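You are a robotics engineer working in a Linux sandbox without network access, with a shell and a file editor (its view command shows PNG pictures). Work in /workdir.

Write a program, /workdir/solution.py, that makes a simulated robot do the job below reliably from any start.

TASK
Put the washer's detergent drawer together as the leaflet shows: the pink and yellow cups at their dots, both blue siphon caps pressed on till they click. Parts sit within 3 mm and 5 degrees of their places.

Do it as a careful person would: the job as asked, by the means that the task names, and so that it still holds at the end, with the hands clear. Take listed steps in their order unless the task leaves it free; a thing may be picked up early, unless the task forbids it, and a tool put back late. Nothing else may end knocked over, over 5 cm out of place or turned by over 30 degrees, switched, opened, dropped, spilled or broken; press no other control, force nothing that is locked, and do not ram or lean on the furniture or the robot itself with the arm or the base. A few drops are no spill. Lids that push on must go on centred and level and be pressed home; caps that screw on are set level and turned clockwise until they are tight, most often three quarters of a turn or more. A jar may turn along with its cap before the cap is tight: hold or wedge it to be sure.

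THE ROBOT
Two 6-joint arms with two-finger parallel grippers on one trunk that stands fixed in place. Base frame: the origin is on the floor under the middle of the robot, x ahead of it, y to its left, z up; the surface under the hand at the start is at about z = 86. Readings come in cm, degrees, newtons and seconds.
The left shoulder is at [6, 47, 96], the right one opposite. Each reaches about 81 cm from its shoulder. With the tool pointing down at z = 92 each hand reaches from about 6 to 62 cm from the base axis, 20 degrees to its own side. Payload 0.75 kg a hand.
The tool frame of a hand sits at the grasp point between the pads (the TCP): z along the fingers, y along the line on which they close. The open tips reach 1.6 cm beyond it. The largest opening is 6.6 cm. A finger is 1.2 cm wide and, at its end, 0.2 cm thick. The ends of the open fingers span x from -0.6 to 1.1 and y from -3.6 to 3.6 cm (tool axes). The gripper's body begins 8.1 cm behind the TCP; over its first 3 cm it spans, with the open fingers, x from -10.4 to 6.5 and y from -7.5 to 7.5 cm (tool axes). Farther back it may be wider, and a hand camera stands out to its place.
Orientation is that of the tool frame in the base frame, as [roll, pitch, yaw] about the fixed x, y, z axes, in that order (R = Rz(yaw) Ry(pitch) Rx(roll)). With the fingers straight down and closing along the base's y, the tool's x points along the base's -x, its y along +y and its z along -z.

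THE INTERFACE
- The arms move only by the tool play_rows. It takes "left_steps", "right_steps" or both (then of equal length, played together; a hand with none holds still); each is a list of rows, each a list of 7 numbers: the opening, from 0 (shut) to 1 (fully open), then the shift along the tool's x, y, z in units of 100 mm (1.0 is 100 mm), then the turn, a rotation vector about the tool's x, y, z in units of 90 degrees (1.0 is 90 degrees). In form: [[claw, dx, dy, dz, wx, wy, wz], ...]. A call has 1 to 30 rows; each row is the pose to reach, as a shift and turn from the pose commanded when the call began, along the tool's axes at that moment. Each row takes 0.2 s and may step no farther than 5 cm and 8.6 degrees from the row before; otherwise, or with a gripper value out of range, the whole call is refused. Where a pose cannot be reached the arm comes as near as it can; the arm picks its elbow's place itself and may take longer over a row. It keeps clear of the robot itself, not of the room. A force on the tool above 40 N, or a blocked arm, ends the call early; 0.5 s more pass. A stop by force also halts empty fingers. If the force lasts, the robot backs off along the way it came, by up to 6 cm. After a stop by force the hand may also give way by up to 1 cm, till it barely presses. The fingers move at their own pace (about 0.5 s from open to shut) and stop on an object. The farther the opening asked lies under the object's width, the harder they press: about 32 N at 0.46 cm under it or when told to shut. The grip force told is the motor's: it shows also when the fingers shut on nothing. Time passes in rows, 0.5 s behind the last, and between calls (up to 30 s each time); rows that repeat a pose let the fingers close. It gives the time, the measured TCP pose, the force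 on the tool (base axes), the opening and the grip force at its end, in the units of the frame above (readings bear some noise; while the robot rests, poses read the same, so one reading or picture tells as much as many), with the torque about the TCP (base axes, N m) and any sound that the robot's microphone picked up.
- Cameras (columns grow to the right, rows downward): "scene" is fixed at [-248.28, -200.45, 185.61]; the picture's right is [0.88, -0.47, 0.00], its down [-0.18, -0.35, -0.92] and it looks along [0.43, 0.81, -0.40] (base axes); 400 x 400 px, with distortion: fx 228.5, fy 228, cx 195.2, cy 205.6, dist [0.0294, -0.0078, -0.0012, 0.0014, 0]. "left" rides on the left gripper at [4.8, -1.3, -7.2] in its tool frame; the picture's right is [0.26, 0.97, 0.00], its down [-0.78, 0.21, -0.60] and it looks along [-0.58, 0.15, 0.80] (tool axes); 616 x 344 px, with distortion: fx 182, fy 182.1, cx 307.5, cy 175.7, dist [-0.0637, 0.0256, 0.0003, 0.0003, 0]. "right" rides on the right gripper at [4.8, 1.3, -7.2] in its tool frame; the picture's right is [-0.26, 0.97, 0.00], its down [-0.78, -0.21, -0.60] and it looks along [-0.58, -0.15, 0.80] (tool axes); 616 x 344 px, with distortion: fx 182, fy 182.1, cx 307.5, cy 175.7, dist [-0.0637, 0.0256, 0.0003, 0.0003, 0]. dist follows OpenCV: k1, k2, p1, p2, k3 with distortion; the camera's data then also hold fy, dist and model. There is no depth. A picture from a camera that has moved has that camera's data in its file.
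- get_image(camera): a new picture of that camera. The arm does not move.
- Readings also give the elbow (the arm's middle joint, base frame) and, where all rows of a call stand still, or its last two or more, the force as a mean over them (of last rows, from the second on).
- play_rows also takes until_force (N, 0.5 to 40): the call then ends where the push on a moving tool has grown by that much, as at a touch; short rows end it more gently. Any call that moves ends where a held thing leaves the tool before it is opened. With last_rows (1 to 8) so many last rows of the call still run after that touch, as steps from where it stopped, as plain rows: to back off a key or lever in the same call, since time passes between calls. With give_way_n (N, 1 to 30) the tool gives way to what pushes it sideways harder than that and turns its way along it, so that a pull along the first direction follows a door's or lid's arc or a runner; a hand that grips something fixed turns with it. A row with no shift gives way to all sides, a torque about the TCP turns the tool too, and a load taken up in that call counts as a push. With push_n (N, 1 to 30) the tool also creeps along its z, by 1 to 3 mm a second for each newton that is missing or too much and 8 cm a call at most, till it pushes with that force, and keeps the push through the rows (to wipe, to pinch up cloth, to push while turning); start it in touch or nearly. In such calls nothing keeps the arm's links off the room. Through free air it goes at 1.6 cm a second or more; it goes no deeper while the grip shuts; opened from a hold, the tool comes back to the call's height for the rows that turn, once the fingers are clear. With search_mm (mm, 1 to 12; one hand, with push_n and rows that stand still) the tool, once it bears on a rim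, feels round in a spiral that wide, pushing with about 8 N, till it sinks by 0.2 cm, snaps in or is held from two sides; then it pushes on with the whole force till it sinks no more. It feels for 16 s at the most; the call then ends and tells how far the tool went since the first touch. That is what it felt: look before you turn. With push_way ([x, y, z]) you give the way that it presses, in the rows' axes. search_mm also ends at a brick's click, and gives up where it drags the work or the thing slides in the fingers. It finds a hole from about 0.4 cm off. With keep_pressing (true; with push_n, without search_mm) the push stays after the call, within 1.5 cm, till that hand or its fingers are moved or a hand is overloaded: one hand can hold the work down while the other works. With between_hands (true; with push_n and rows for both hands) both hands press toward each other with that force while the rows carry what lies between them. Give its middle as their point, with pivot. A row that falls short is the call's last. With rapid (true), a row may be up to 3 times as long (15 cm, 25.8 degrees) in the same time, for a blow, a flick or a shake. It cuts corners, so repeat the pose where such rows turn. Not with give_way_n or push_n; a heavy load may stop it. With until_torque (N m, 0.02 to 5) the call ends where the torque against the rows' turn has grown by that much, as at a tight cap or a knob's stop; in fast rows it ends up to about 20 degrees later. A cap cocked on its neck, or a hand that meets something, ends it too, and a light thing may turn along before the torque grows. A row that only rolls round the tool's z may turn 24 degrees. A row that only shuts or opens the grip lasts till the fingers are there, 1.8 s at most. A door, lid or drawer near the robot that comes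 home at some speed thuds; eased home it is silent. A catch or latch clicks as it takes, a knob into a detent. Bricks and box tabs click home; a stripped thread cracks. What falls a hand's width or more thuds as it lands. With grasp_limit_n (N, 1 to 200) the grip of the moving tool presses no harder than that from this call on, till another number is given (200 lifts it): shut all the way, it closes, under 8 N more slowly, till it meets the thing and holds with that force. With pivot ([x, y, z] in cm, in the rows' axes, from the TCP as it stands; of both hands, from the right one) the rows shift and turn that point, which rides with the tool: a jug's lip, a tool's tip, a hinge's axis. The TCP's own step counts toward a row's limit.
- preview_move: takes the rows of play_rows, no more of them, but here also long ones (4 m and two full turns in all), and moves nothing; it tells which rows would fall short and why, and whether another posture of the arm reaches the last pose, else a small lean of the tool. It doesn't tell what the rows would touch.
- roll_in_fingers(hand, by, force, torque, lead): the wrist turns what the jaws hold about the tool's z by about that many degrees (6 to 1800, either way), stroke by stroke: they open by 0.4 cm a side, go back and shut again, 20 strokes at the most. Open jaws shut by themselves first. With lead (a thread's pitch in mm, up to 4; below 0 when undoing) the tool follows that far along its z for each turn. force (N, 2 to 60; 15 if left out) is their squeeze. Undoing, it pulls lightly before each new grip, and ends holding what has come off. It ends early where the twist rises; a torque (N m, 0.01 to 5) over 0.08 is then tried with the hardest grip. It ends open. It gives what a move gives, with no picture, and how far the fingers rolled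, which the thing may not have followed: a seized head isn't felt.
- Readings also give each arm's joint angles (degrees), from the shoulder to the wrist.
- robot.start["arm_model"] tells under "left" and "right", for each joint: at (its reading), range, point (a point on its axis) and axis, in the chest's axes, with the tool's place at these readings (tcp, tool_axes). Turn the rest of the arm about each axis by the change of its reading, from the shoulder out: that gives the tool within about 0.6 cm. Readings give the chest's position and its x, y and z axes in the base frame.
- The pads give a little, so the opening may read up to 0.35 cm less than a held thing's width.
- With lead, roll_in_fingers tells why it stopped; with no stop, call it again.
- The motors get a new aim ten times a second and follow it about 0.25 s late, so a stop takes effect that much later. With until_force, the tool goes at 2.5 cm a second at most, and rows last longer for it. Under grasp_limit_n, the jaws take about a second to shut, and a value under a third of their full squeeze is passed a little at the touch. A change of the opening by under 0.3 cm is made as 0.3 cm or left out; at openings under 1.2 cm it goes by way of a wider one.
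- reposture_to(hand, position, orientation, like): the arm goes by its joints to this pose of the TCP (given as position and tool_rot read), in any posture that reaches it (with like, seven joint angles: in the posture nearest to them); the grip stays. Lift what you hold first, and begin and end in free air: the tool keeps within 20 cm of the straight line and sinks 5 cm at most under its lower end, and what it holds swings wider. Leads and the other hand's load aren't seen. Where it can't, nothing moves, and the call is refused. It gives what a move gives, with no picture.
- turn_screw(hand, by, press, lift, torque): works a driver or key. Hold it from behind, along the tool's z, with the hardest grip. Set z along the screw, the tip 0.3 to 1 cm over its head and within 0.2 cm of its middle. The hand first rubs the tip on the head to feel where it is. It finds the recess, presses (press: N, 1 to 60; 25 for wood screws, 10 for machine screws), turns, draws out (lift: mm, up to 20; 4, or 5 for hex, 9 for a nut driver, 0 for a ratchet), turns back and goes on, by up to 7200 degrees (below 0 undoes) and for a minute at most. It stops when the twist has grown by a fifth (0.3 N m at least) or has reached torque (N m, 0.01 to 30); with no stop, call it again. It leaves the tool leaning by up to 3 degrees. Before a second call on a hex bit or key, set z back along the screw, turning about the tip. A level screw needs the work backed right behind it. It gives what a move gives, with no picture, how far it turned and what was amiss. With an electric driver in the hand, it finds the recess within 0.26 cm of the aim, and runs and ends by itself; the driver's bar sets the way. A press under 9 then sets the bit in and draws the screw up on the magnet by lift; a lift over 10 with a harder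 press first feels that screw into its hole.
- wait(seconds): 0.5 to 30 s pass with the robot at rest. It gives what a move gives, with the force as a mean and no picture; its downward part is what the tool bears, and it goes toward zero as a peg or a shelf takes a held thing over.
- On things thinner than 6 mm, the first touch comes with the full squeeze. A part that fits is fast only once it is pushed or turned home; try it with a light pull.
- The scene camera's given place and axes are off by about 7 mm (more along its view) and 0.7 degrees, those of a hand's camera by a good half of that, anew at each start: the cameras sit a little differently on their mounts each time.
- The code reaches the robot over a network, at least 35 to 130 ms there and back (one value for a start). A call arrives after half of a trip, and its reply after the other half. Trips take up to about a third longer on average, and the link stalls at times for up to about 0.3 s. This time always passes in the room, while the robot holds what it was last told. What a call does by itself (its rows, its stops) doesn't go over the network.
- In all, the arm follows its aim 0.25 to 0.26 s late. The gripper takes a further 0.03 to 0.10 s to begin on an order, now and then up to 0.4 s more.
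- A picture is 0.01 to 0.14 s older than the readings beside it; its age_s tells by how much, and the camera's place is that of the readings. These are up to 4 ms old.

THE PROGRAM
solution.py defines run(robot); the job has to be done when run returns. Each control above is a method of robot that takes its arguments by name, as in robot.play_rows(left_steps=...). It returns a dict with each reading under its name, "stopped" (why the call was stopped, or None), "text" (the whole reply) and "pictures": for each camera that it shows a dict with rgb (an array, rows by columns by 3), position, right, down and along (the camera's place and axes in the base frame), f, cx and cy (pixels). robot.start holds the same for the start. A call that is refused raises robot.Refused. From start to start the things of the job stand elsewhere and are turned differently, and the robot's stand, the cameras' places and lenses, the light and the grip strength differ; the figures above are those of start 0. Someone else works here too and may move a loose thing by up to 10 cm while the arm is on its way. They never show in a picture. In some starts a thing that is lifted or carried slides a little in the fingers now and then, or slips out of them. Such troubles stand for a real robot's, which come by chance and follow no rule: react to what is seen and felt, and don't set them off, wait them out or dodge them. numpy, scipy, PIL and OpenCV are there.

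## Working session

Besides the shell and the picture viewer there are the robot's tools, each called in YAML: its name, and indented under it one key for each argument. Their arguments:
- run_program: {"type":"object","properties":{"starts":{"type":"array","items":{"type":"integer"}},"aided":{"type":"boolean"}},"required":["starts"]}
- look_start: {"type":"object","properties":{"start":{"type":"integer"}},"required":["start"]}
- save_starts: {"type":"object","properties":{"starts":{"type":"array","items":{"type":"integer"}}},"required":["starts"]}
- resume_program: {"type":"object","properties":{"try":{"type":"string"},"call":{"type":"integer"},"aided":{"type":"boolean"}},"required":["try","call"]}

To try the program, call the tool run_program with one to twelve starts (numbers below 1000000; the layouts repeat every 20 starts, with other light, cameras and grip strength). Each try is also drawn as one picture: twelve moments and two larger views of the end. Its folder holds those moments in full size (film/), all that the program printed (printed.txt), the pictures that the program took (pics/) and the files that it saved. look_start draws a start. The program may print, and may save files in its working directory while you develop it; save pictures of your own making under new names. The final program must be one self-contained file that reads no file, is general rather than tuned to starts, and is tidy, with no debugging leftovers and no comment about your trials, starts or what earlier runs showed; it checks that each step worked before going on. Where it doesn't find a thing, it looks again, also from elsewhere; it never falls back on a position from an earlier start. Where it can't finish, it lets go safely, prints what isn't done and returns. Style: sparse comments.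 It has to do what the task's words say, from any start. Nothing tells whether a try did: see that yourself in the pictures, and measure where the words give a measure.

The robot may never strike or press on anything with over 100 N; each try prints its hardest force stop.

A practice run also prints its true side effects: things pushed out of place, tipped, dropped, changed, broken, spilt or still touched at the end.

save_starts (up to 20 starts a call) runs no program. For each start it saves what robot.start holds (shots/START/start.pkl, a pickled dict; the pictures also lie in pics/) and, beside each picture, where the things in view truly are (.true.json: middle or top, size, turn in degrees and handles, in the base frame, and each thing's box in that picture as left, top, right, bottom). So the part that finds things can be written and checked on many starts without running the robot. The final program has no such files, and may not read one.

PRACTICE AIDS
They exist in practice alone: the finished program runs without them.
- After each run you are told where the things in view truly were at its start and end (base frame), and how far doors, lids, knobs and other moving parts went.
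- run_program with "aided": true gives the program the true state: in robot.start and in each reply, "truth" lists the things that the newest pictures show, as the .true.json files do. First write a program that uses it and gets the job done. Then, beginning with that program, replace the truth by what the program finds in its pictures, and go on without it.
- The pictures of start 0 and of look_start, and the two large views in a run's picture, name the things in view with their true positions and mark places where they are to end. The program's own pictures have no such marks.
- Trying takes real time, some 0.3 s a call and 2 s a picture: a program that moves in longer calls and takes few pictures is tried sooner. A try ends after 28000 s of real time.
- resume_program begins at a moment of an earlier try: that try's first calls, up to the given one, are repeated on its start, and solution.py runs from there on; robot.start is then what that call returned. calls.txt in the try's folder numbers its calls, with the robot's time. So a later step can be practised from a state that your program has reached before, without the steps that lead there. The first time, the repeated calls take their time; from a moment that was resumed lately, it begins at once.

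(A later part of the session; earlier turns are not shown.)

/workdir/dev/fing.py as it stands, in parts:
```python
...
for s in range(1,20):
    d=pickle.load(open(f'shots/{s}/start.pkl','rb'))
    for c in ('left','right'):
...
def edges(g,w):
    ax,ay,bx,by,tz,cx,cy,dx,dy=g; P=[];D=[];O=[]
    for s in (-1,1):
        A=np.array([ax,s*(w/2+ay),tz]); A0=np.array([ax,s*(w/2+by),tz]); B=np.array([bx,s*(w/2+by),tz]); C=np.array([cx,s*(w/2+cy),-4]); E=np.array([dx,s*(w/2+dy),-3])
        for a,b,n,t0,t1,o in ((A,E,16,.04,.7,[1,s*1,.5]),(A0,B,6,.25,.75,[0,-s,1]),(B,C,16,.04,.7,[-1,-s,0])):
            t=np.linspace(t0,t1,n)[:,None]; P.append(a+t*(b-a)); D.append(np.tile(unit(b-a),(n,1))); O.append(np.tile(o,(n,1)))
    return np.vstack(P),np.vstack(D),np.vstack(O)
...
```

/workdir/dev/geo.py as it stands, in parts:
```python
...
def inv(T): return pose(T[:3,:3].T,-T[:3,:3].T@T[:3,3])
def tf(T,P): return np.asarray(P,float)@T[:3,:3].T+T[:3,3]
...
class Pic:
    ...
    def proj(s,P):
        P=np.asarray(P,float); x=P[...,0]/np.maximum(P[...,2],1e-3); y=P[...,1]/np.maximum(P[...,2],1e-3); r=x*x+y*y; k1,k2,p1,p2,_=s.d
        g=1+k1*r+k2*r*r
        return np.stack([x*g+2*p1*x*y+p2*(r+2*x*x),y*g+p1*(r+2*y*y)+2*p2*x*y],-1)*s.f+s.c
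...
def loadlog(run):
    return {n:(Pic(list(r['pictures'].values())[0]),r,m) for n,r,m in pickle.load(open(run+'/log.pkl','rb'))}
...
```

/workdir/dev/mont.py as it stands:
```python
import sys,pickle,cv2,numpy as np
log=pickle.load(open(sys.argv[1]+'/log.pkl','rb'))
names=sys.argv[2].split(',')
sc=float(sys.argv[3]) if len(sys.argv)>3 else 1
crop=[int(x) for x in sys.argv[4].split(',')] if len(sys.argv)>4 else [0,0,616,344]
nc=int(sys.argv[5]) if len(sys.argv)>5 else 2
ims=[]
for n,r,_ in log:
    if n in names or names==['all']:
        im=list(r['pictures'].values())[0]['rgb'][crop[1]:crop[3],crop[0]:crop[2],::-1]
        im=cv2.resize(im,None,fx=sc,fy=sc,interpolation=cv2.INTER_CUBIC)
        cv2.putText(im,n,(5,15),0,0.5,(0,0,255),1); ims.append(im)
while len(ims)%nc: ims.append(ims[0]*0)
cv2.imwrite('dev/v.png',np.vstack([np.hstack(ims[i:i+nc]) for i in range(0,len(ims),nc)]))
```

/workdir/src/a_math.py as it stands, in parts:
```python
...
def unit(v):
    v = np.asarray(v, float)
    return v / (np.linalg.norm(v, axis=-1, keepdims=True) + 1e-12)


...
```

View /workdir/dev/v.png

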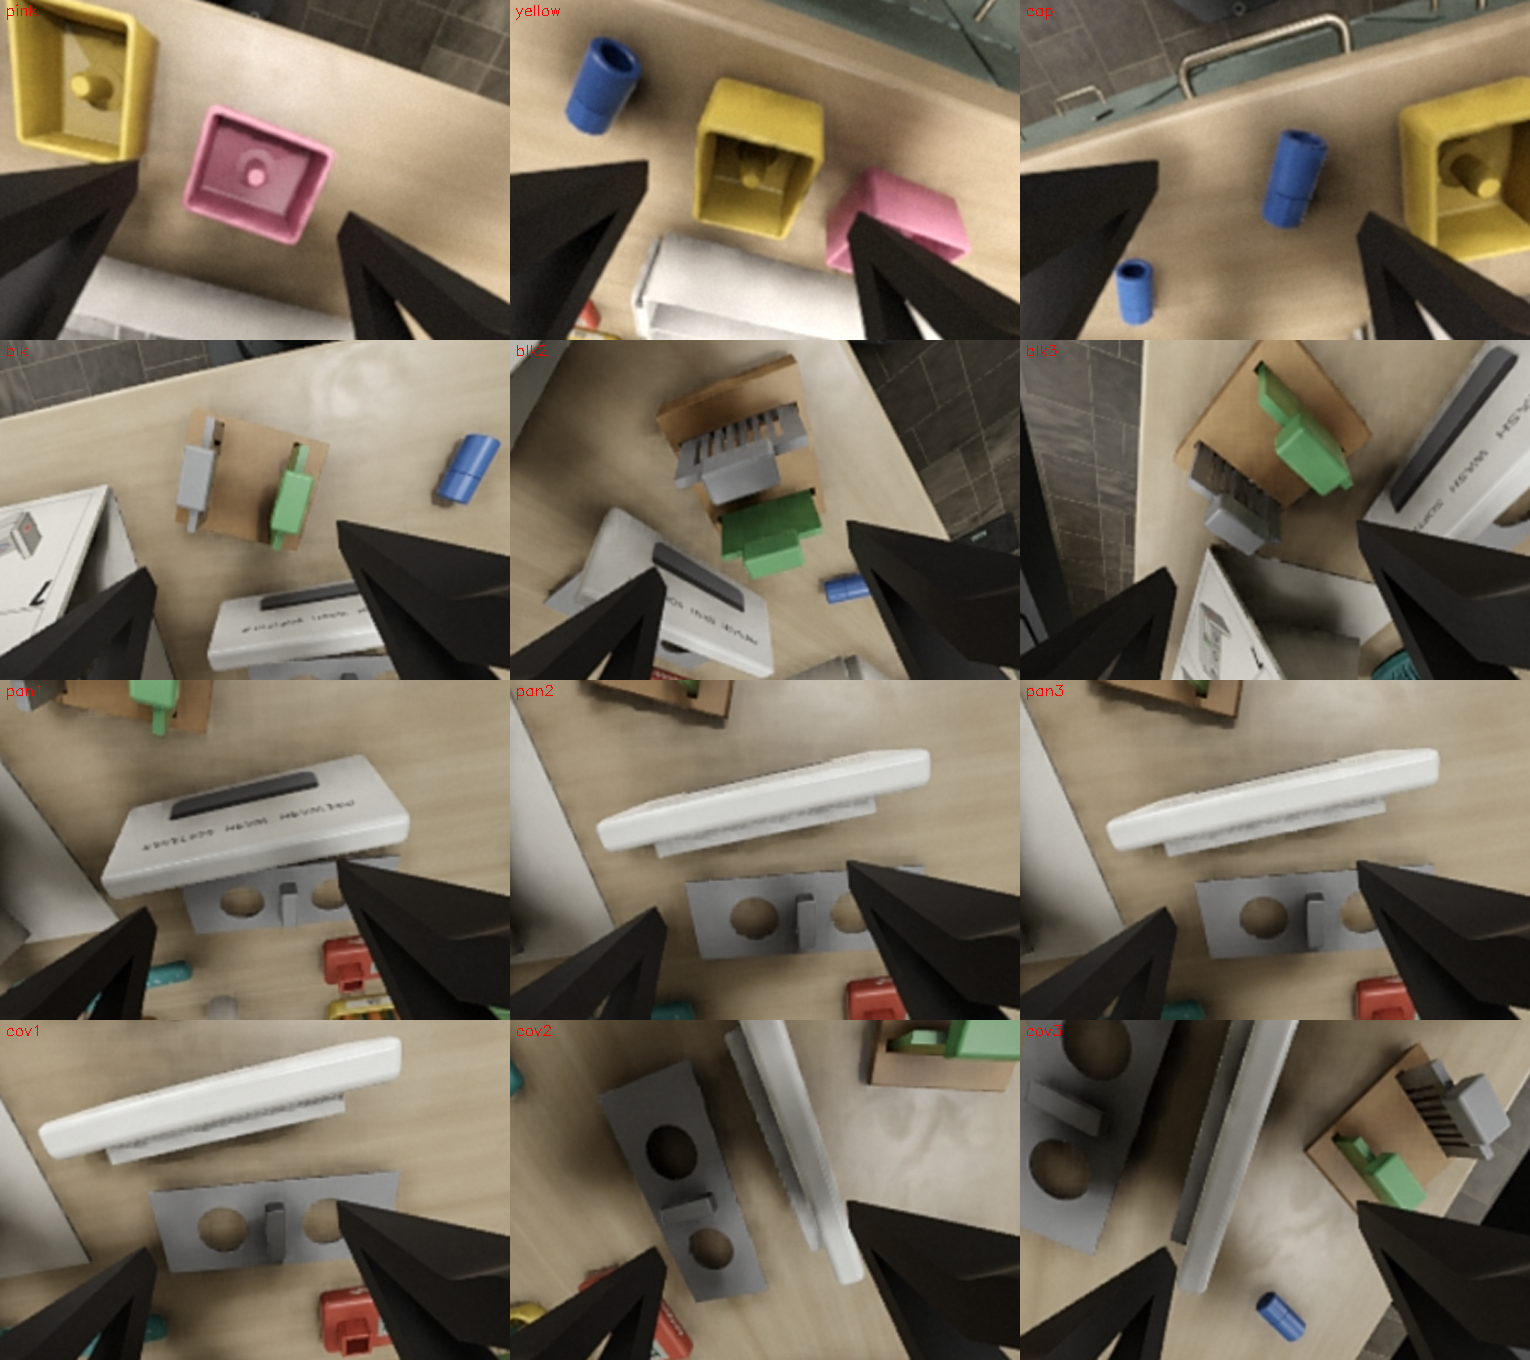

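```bash
cd /workdir && python3 - <<'E'
import pickle,numpy as np
s=pickle.load(open('shots/0/start.pkl','rb'))
print(s['arm_model']['left']['range'], s.keys()); print({k:v for k,v in s['pictures']['left'].items() if k!='rgb'})
import sys; sys.path.insert(0,'dev')
from geo import *
import json
log=loadlog('runs/006_start11')
print(list(log))
E
cat > dev/t6.py <<'E'
from geo import *
names,Ts,par=pickle.load(open('dev/sh.pkl','rb')); print(par)
E
python3 dev/t6.py; python3 dev/mont.py runs/006_start11 a,b,c,d,e,f,g,h,i,j,k,cov1 1.4 130,0,490,240 3
```

```text
[[-175.0, 175.0], [-104.0, 70.0], [0.0, 0.0], [2.0, 178.0], [-175.0, 175.0], [-105.0, 126.0], [-175.0, 175.0]] dict_keys(['stopped', 'text', 'time_s', 'left_position', 'left_tool_rot', 'left_wrist_force', 'left_wrist_torque', 'left_width', 'left_grip_force', 'left_joint angles', 'left_elbow', 'right_position', 'right_tool_rot', 'right_wrist_force', 'right_wrist_torque', 'right_width', 'right_grip_force', 'right_joint angles', 'right_elbow', 'chest position', 'chest axes', 'pictures', 'arm_model'])
{'position': array([ 25.27,  17.3 , 115.42]), 'right': array([-0.2543,  0.967 ,  0.017 ]), 'down': array([0.784 , 0.1959, 0.5889]), 'along': array([ 0.5662,  0.1631, -0.8079]), 'f': 182.0, 'cx': 307.5, 'cy': 175.7, 'fy': 182.1, 'dist': array([-0.0637,  0.0256,  0.0003,  0.0003,  0.    ]), 'model': 'radial', 'age_s': 0.036}
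['a', 'b', 'c', 'd', 'e', 'f', 'g', 'h', 'i', 'j', 'k', 'pre11', 'grip12', 'held13', 'cov1', 'cov2', 'cov3', 'cov4', 'pre18', 'grip19', 'held20', 'pan1', 'pan2', 'pan3', 'pan4', 'pan5', 'pre26', 'grip27', 'held28', 'str1', 'str2']
{'w': np.float64(0.32313391266568736), 'x0': np.float64(-10.657690052932363), 'yd': np.float64(-0.1951590741101874), 'hd': np.float64(5.092745338590229), 'hc': np.float64(5.21855753927436), 'xc': np.float64(5.064125879416754), 'xp': np.float64(-6.206845572576686), 'xy': np.float64(0.8246543546488924), 'yp': np.float64(2.8234824635455062), 'zf': np.float64(0.3817324069195816), 'rd': np.float64(1.4669791529153389)}
```

View /workdir/dev/v.png

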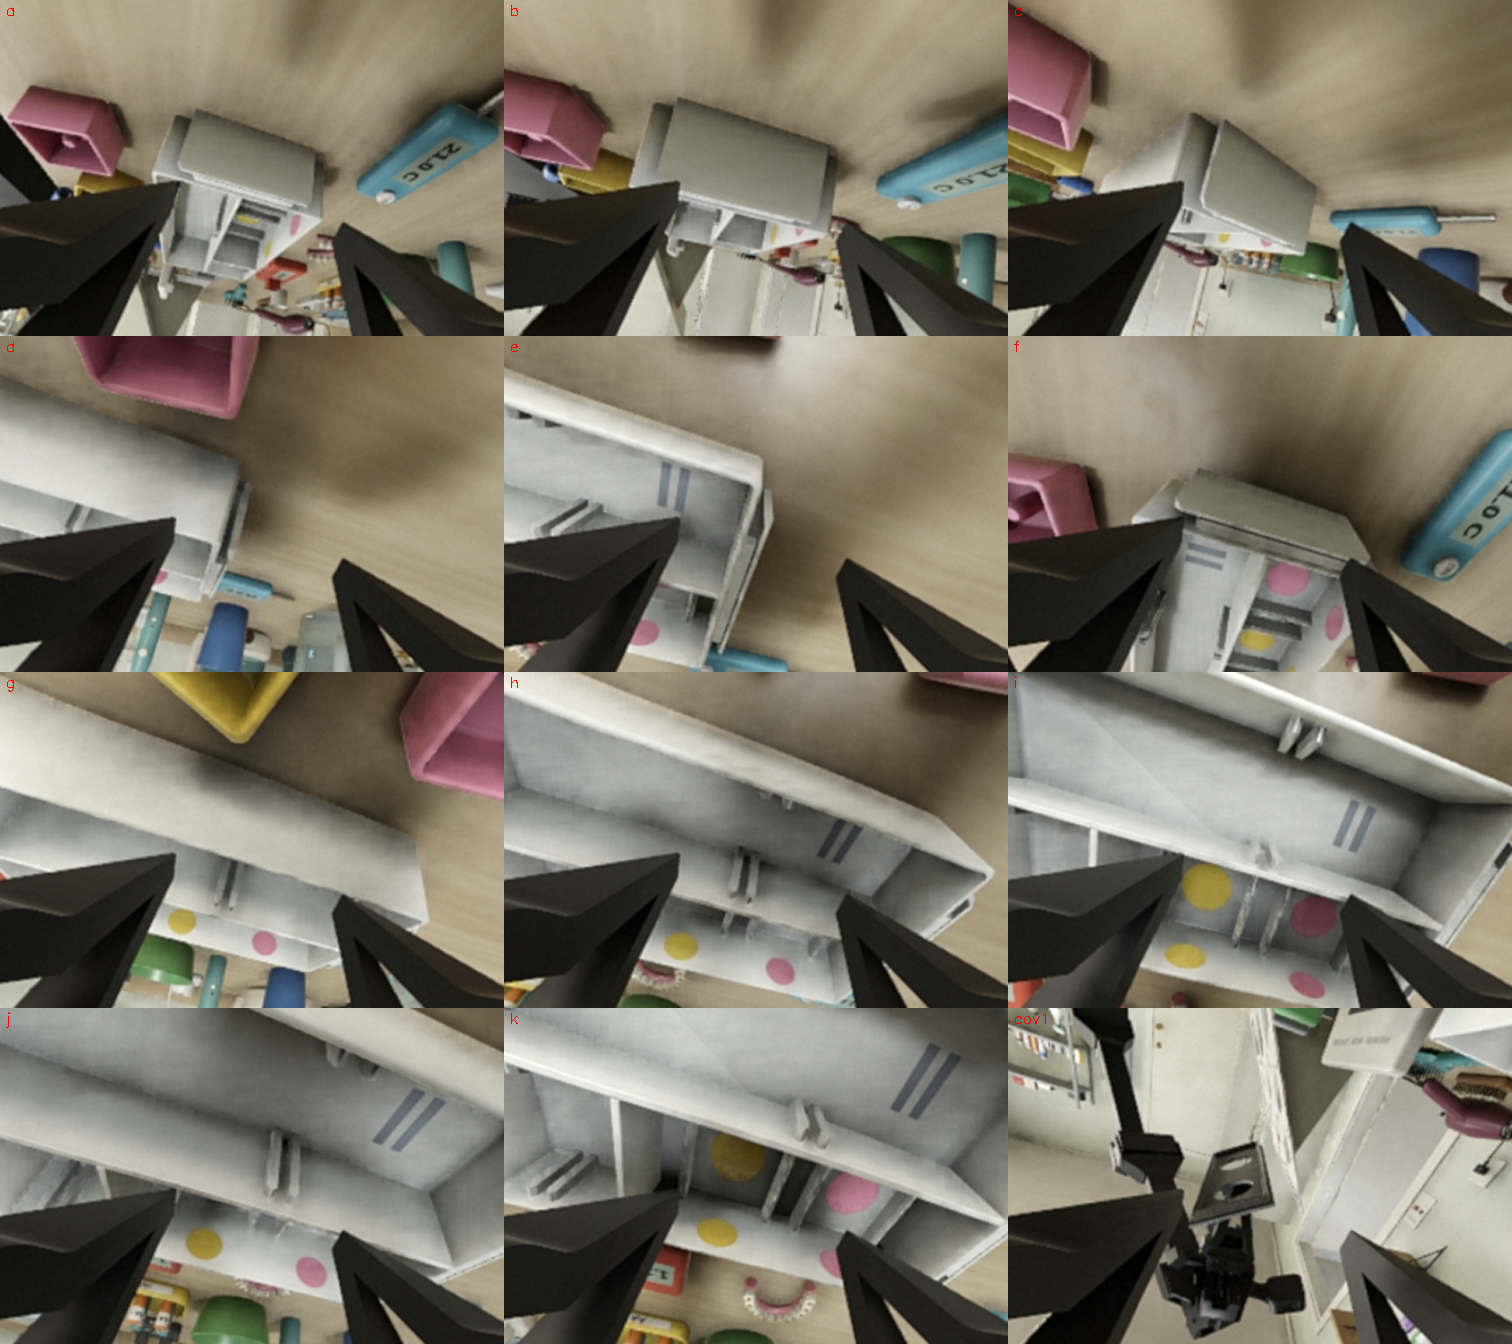

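```bash
cd /workdir && python3 - <<'E'
import json,glob
for s in range(20):
    t=json.load(open(f'shots/{s}/pics/000_left.true.json'))['things']+json.load(open(f'shots/{s}/pics/000_right.true.json'))['things']+json.load(open(f'shots/{s}/pics/000_scene.true.json'))['things']
    d={}
    for o in t:
        if 'size' in o: d[(o['name'],tuple(o['centre']))]=o
    out=[]
    for k,o in d.items():
        n=o['name']
        sh={'detergent drawer shell':'SH','softener cup':'pk','bleach cup':'ye','cup cover':'cov','front panel':'pan','siphon cap':'cap','drying block':'blk','detergent drawer leaflet':'LF'}.get(n)
        if sh: out.append((sh,f"{sh}({o['centre'][0]:.0f},{o['centre'][1]:.0f},{o['yaw']:.0f}{'L' if o['tilt']>45 else ''})"))
        if sh=='SH': z=o['foot_top_z'][0],o['size']
    print(s,z[0],z[1][0],' '.join(x[1] for x in sorted(out)))
E
cat > src/c_shape.py <<'E'


def hidden(P, eye, boxes):
    """Which points have one of the boxes between them and the eye."""
    d = (eye - P + 1e-9)[:, None]
    a, b = (boxes[:, 0::2] + 0.01 - P[:, None]) / d, (boxes[:, 1::2] - 0.01 - P[:, None]) / d
    near, far = np.minimum(a, b).max(2), np.maximum(a, b).min(2)
    return ((far > np.maximum(near, 0)) & (near < 1)).any(1)


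def gap_to(P, boxes):
    """Signed distance from each point to the nearest box."""
    d = np.maximum(boxes[:, 0::2] - P[:, None], P[:, None] - boxes[:, 1::2])
    return (np.linalg.norm(np.maximum(d, 0), axis=2) + np.minimum(d.max(2), 0)).min(1)


def slab(x, y, z0, z1):
    return [-x / 2, x / 2, -y / 2, y / 2, z0, z1]


def tray(x0, x1, y, height, wall, floor):
    return [[x0, x1, -y, wall - y, 0, height], [x0, x1, y - wall, y, 0, height], [x0, x0 + wall, -y, y, 0, height],
            [x1 - wall, x1, -y, y, 0, height], [x0, x1, -y, y, 0, floor]]


class Shape:
    """Boxes, upright cylinders (x, y, radius, z0, z1) and circles (x, y, z, radius), with samples of their edges."""

    def __init__(self, colour, boxes=(), posts=(), holes=(), dots=(), bevel=0.05, step=0.3):
        self.colour = colour
        cores = [[x - 0.7 * r, x + 0.7 * r, y - 0.7 * r, y + 0.7 * r, a, b] for x, y, r, a, b in posts]
        self.boxes = np.array([*boxes, *cores], float)
        self.low, self.high = self.boxes[:, 0::2].min(0), self.boxes[:, 1::2].max(0)
        rows = []

        def add(P, along, n1, n2, radius, kind):
            rows.append(np.hstack([np.broadcast_to(v, P.shape) for v in (P, along, n1, n2)] + [np.tile([radius, kind], (len(P), 1))]))

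        def circle(x, y, z, r, sign, up, radius, kind):
            t = np.linspace(0, 2 * np.pi, max(16, int(6.3 * r / step)), endpoint=False)[:, None]
            out = np.cos(t) * X + np.sin(t) * Y
            add([x, y, z] + r * out, np.cross(Z, out), sign * out, up * Z, radius, kind)

        axes = np.eye(3)
        for box, radius in zip(np.reshape(boxes, (-1, 3, 2)), np.broadcast_to(bevel, len(boxes))):
            for a, i, j in ((0, 1, 2), (1, 2, 0), (2, 0, 1)):
                run = np.arange(box[a, 0] + radius + 0.12, box[a, 1] - radius - 0.08, step)[:, None]
                for si, sj in ((0, 0), (0, 1), (1, 0), (1, 1)):
                    P = run * axes[a] + box[i, si] * axes[i] + box[j, sj] * axes[j]
                    n1, n2 = axes[i] * (2 * si - 1), axes[j] * (2 * sj - 1)
                    free = np.all([gap_to(P + 0.03 * d, self.boxes) > 0 for d in (n1 - n2, n2 - n1, n1 + n2)], 0)
                    add(P[free], axes[a], n1, n2, radius, 0)
        for x, y, r, z0, z1 in posts:
            circle(x, y, z1, r, 1, 1, 0.05, 0)
            circle(x, y, z0, r, 1, -1, 0.05, 0)
            for side in (1, -1):
                add([x, y, 0] + np.arange(z0 + 0.15, z1 - 0.1, step)[:, None] * Z, side * Z, 0, 0, r, 1)
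        for x, y, z, r, up in holes:
            circle(x, y, z, r, -1, up, 0, 2)
        for x, y, z, r in dots:
            circle(x, y, z, r, -1, 1, 0, 3)
        self.edges = np.vstack(rows)

    def outline(self, eye):
        """Edge points seen from the eye, their directions, the way out of the face, and what sort of edge each is."""
        E = self.edges
        P, along, n1, n2, radius, kind = E[:, :3], E[:, 3:6], E[:, 6:9], E[:, 9:12], E[:, 12:13], E[:, 13]
        look = eye - P
        f1, f2 = (look * n1).sum(1) > 0, (look * n2).sum(1) > 0
        side = unit(np.cross(along, look))
        side *= np.where((side * (n1 + n2)).sum(1) < 0, -1, 1)[:, None]
        crease = f1 & f2 & (kind < 3)
        Q = P + radius * (np.where(crease[:, None], 0.707 * (n1 + n2), side) - n1 - n2)
        seen = np.where(kind >= 2, f2, f1 | f2 | (kind == 1)) & ~hidden(np.where(kind[:, None] == 1, Q, P), eye, self.boxes)
        top = np.maximum(n1[:, 2], n2[:, 2]) > 0.5
        out = np.where((crease | (kind == 3))[:, None], np.where(n1[:, 2:] > 0.5, n2 - n1, n1 - n2 * (kind < 3)[:, None]), side)
        sort = np.where(kind == 3, DOT, np.where(crease, np.where(top, RIM, CREASE), OUTLINE))
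        return Q[seen], along[seen], out[seen], sort[seen], np.flatnonzero(seen)


OUTLINE, RIM, CREASE, DOT = range(4)
E
```

```text
0 86.0 22.9 LF(43,-44,-90) SH(48,23,88) blk(35,-14,-114) cap(32,10,-28L) cap(37,-0,-27L) cov(52,-9,-95) pan(44,-10,2) pk(35,24,176) ye(33,17,-88)
1 86.0 22.9 LF(39,-34,-91) SH(42,22,-95) blk(32,0,-91) cap(24,7,-16L) cap(26,15,-122L) cov(45,1,-95) pan(38,-3,0) pk(40,40,-72) ye(29,28,-85)
2 86.0 22.9 LF(48,-44,-90) SH(52,13,-91) blk(39,-12,-85) cap(36,2,-120L) cap(41,1,-128L) pan(48,-11,-8) pk(39,27,128) ye(39,10,-90)
3 86.0 22.9 LF(39,-43,-91) SH(43,16,-101) blk(31,-14,-104) cap(27,4,-110L) cap(29,-5,147L) cov(44,-12,-91) pan(38,-5,1) pk(28,30,29) ye(29,19,61)
4 86.0 22.9 LF(49,-42,-91) SH(54,10,-97) blk(45,-12,-94) cap(40,0,-109) cap(40,9,-72L) cov(59,-13,-175) pan(44,-5,-88) pk(38,27,-115) ye(41,16,-108)
5 86.0 22.9 LF(38,-44,-90) SH(41,13,-89) blk(30,-8,-110) cap(25,6,-107L) cap(32,8,-75) cov(51,-12,0) pan(40,-12,4) pk(29,24,-95) ye(29,14,-88)
6 86.0 22.9 LF(43,-49,-90) SH(47,8,-86) blk(34,-20,-79) cap(32,-4,62L) cap(38,-7,92L) cov(51,-15,-89) pan(43,-16,-11) pk(46,25,-101) ye(36,6,9)
7 86.0 22.9 LF(38,-48,-89) SH(44,8,90) blk(29,-12,-91) cap(27,-1,44L) cap(33,-2,-61L) cov(46,-18,-90) pan(38,-14,9) pk(43,24,-81) ye(31,9,-106)
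8 86.0 22.9 LF(39,-49,-93) SH(43,8,-98) blk(30,-18,-82) cap(27,1,79L) cap(28,-4,-17L) cov(46,-16,-91) pan(39,-14,1) pk(31,22,-113) ye(31,11,-93)
9 86.0 22.9 LF(38,-44,-90) SH(43,10,-99) blk(31,-15,-78) cap(30,-5,129L) cap(30,2,-108L) cov(46,-12,-90) pan(40,-13,0) pk(28,23,-139) ye(28,12,-83)
10 86.0 22.9 LF(37,-44,-87) SH(44,13,-89) blk(31,-11,-74) cap(29,2,-30L) cap(32,-3,-162L) cov(46,-11,-87) pan(38,-13,-1) pk(33,26,-83) ye(30,15,-61)
11 86.0 22.9 SH(49,20,-90) blk(36,-4,-86) cap(29,12,-122L) cap(41,4,-18L) cov(50,-8,-90) pan(43,-9,-1) pk(36,27,-81) ye(37,19,-110)
12 86.0 22.9 LF(43,-44,-90) SH(48,12,-91) blk(36,-14,-89) cap(35,7,127L) cap(37,-3,6L) cov(51,-12,-90) pan(44,-12,-6) pk(35,29,-120) ye(35,14,-72)
13 86.0 22.9 LF(38,-49,-90) SH(44,8,-94) blk(29,-21,-95) cap(30,-10,-59L) cap(32,5,-11L) cov(46,-16,-81) pan(36,-17,6) pk(40,24,80) ye(31,12,-99)
14 86.0 22.9 LF(44,-48,-90) SH(49,6,-91) blk(35,-18,-89) cap(35,1,-155L) cap(36,-9,49L) cov(51,-18,-92) pan(43,-18,6) pk(36,19,-11) ye(33,10,135)
15 86.0 22.9 LF(36,-41,-89) SH(42,14,-86) blk(33,-13,-102) cap(28,-0,113L) cap(29,14,-85) cov(52,-12,-176) pan(40,-9,178) pk(35,31,-52) ye(30,20,-152)
16 86.0 22.9 LF(38,-44,-90) SH(43,17,-94) blk(32,-15,-90) cap(27,3,-98) cap(33,-4,-139L) cov(46,-11,-92) pan(39,-12,5) pk(31,29,-120) ye(30,14,-90)
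17 86.0 22.9 LF(38,-43,-86) SH(45,11,-92) blk(30,-15,-88) cap(26,5,-179L) cap(31,-4,127L) cov(46,-12,-90) pan(38,-13,0) pk(38,30,121) ye(32,14,-71)
18 86.0 22.9 LF(40,-39,-92) SH(49,16,-83) blk(36,-5,-79) cap(34,6,173L) cap(37,10,-73) cov(51,-8,-90) pan(43,-7,-7) pk(38,36,-16) ye(36,20,89)
19 86.0 22.9 LF(47,-37,-90) SH(54,17,-83) blk(38,-7,-88) cap(38,12,-125L) cap(38,6,131L) cov(62,-6,-178) pan(47,-4,-2) pk(41,30,-102) ye(39,21,-73)
```

```bash
cd /workdir && cat > dev/t7.py <<'E'
from geo import *
import json
import matplotlib; matplotlib.use('Agg'); import matplotlib.pyplot as plt
fig,ax=plt.subplots(1,2,figsize=(16,8))
def ch(a):
    l=np.log(a.astype(float)+4); return np.stack([l[...,0]-l[...,1],(l[...,0]+l[...,1])/2-l[...,2]],-1)
cols={'softener cup':'m','bleach cup':'y','liquid gate':'g','siphon cap':'b','strainer plate':'k','cup cover':'gray','front panel':'c','detergent drawer shell':'r','drying block':'orange'}
for s in range(20):
    d=pickle.load(open(f'shots/{s}/start.pkl','rb'))
    for c in ('left','right'):
        p=Pic(d['pictures'][c]); im=cv2.GaussianBlur(p.rgb,(0,0),.8)
        g=np.mgrid[30:55:.5,-20:40:.5].reshape(2,-1).T; P=tf(inv(p.T),np.c_[g,np.full(len(g),86)]); uv=p.proj(P).astype(int)
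        ok=(uv[:,0]>0)&(uv[:,0]<616)&(uv[:,1]>0)&(uv[:,1]<150)&(P[:,2]>3)
        if ok.sum()<300: continue
        px=im[uv[ok,1],uv[ok,0]]; w=np.median(ch(px),0); print(s,c[0],np.median(px,0),w.round(2),end=' | ')
        ax[0].plot(*w,'x',color='brown')
        for o in json.load(open(f'shots/{s}/pics/000_{c}.true.json'))['things']:
            if o['name'] in cols and 'box' in o:
                l,t,r,b=o['box']
                if l<0 or t<0 or b>165 or r>615: continue
                x=ch(im[t+(b-t)//4:b-(b-t)//4+1,l+(r-l)//4:r-(r-l)//4+1]).reshape(-1,2); x=x[np.random.permutation(len(x))[:25]]
                ax[0].plot(*x.T,'.',color=cols[o['name']],ms=2); ax[1].plot(*(x-w).T,'.',color=cols[o['name']],ms=2)
        x=ch(px)[np.random.permutation(len(px))[:40]]; ax[1].plot(*(x-w).T,'.',color='brown',ms=1)
    print()
for a in ax: a.grid()
plt.tight_layout(); plt.savefig('dev/v.png',dpi=80)
E
python3 dev/t7.py
```

```text
Traceback (most recent call last):
  File "/workdir/dev/t7.py", line 3, in <module>
    import matplotlib; matplotlib.use('Agg'); import matplotlib.pyplot as plt
    ^^^^^^^^^^^^^^^^^
ModuleNotFoundError: No module named 'matplotlib'
```

View /workdir/dev/v.png

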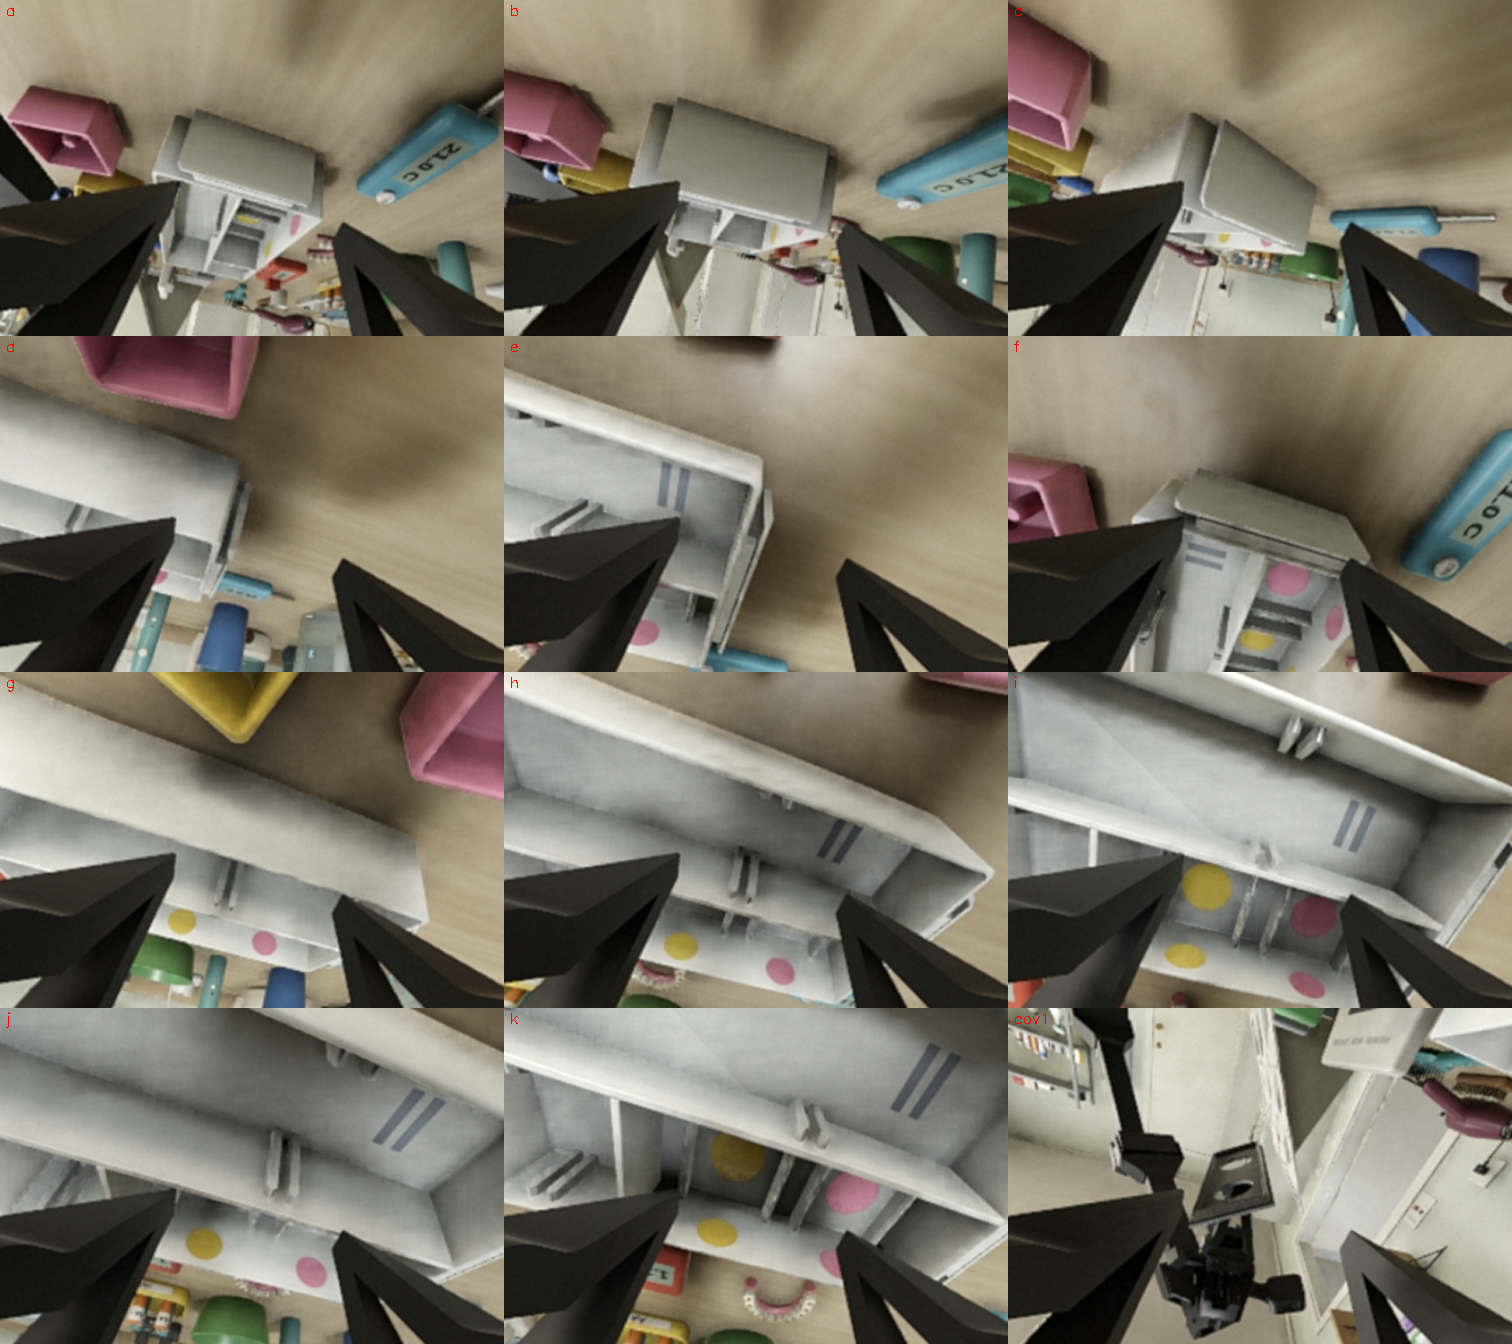

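```bash
cd /workdir && cat > dev/t7.py <<'E'
from geo import *
import json
can=np.full((600,1200,3),255,np.uint8)
def plot(k,x,col):
    for a,b in np.reshape(x,(-1,2)): cv2.circle(can,(int(k*600+350+a*280),int(330-b*220)),1,col,-1)
for k in (0,1):
    for g in np.arange(-1.2,1.5,.2):
        cv2.line(can,(int(k*600+350+g*280),0),(int(k*600+350+g*280),600),(225,)*3) if g<.85 else 0; cv2.line(can,(k*600,int(330-g*220)),(k*600+600,int(330-g*220)),(225,)*3)
        cv2.putText(can,f'{g:.1f}',(int(k*600+340+g*280),595),0,.35,0) if g<.85 else 0; cv2.putText(can,f'{g:.1f}',(k*600,int(330-g*220)),0,.35,0)
def ch(a):
    l=np.log(a.astype(float)+4); return np.stack([l[...,0]-l[...,1],(l[...,0]+l[...,1])/2-l[...,2]],-1)
cols={'softener cup':(255,0,255),'bleach cup':(0,200,200),'liquid gate':(0,180,0),'siphon cap':(255,0,0),'strainer plate':(0,0,0),'cup cover':(128,128,128),'front panel':(200,200,0),'detergent drawer shell':(0,0,255),'drying block':(0,140,255)}
for s in range(20):
    d=pickle.load(open(f'shots/{s}/start.pkl','rb'))
    for c in ('left','right'):
        p=Pic(d['pictures'][c]); im=cv2.GaussianBlur(p.rgb,(0,0),.8)
        g=np.mgrid[30:55:.5,-20:40:.5].reshape(2,-1).T; P=tf(inv(p.T),np.c_[g,np.full(len(g),86)]); uv=p.proj(P).astype(int)
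        ok=(uv[:,0]>0)&(uv[:,0]<616)&(uv[:,1]>0)&(uv[:,1]<150)&(P[:,2]>3)
        if ok.sum()<300: continue
        px=im[uv[ok,1],uv[ok,0]]; w=np.median(ch(px),0); print(s,c[0],np.median(px,0),w.round(2),end=' | ')
        plot(0,w,(0,60,120))
        for o in json.load(open(f'shots/{s}/pics/000_{c}.true.json'))['things']:
            if o['name'] in cols and 'box' in o:
                l,t,r,b=o['box']
                if l<0 or t<0 or b>165 or r>615: continue
                x=ch(im[t+(b-t)//4:b-(b-t)//4+1,l+(r-l)//4:r-(r-l)//4+1]).reshape(-1,2); x=x[np.random.permutation(len(x))[:25]]
                plot(0,x,cols[o['name']]); plot(1,x-w,cols[o['name']])
        x=ch(px)[np.random.permutation(len(px))[:40]]; plot(1,x-w,(0,60,120))
    print()
cv2.imwrite('dev/v.png',can)
E
python3 dev/t7.py
```

```text
0 l [157. 136. 110.] [0.11 0.25] | 0 r [153. 135. 113.] [0.1  0.23] | 
1 l [235. 231. 202.] [0.   0.13] | 1 r [172. 154. 125.] [0.1  0.24] | 
2 l [153. 138. 108.] [0.07 0.23] | 
3 l [146. 126.  94.] [0.13 0.33] | 3 r [133. 122.  98.] [0.09 0.27] | 
4 l [143. 127. 103.] [0.06 0.21] | 4 r [84. 89. 81.] [0.05 0.09] | 
5 l [125. 100.  74.] [0.2  0.36] | 5 r [126. 117.  96.] [0.08 0.23] | 
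6 l [152. 130.  98.] [0.14 0.32] | 6 r [156. 136. 107.] [0.11 0.27] | 
7 l [136. 130. 105.] [0.05 0.19] | 7 r [154. 135. 114.] [0.12 0.24] | 
8 l [146. 136. 118.] [0.03 0.14] | 8 r [165. 160. 146.] [0.02 0.08] | 
9 l [141.  127.  101.5] [0.09 0.25] | 9 r [147. 129. 101.] [0.1 0.2] | 
10 l [147.5 136.  115. ] [0.08 0.21] | 10 r [178. 148. 117.] [0.16 0.31] | 
11 l [144. 134. 114.] [0.07 0.2 ] | 11 r [156. 135. 106.] [0.1  0.23] | 
12 l [132. 110.  78.] [0.14 0.33] | 12 r [123. 112.  79.] [0.05 0.21] | 
13 l [146. 123.  96.] [0.15 0.31] | 13 r [146. 134. 116.] [0.09 0.15] | 
14 l [160. 140. 113.] [0.1  0.25] | 14 r [163. 141. 109.] [0.12 0.28] | 
15 l [119.  109.5  83. ] [0.08 0.26] | 15 r [74. 67. 49.] [0.03 0.17] | 
16 l [165. 157. 131.] [0.07 0.22] | 16 r [54. 48. 30.] [0.07 0.25] | 
17 l [169.  158.  131.5] [0.06 0.18] | 17 r [175. 168. 144.] [0.04 0.18] | 
18 l [136. 124.  97.] [0.08 0.22] | 18 r [173. 148. 119.] [0.13 0.27] | 
19 l [139. 115.  93.] [0.17 0.27] | 19 r [152. 118.  90.] [0.17 0.3 ] | 
```

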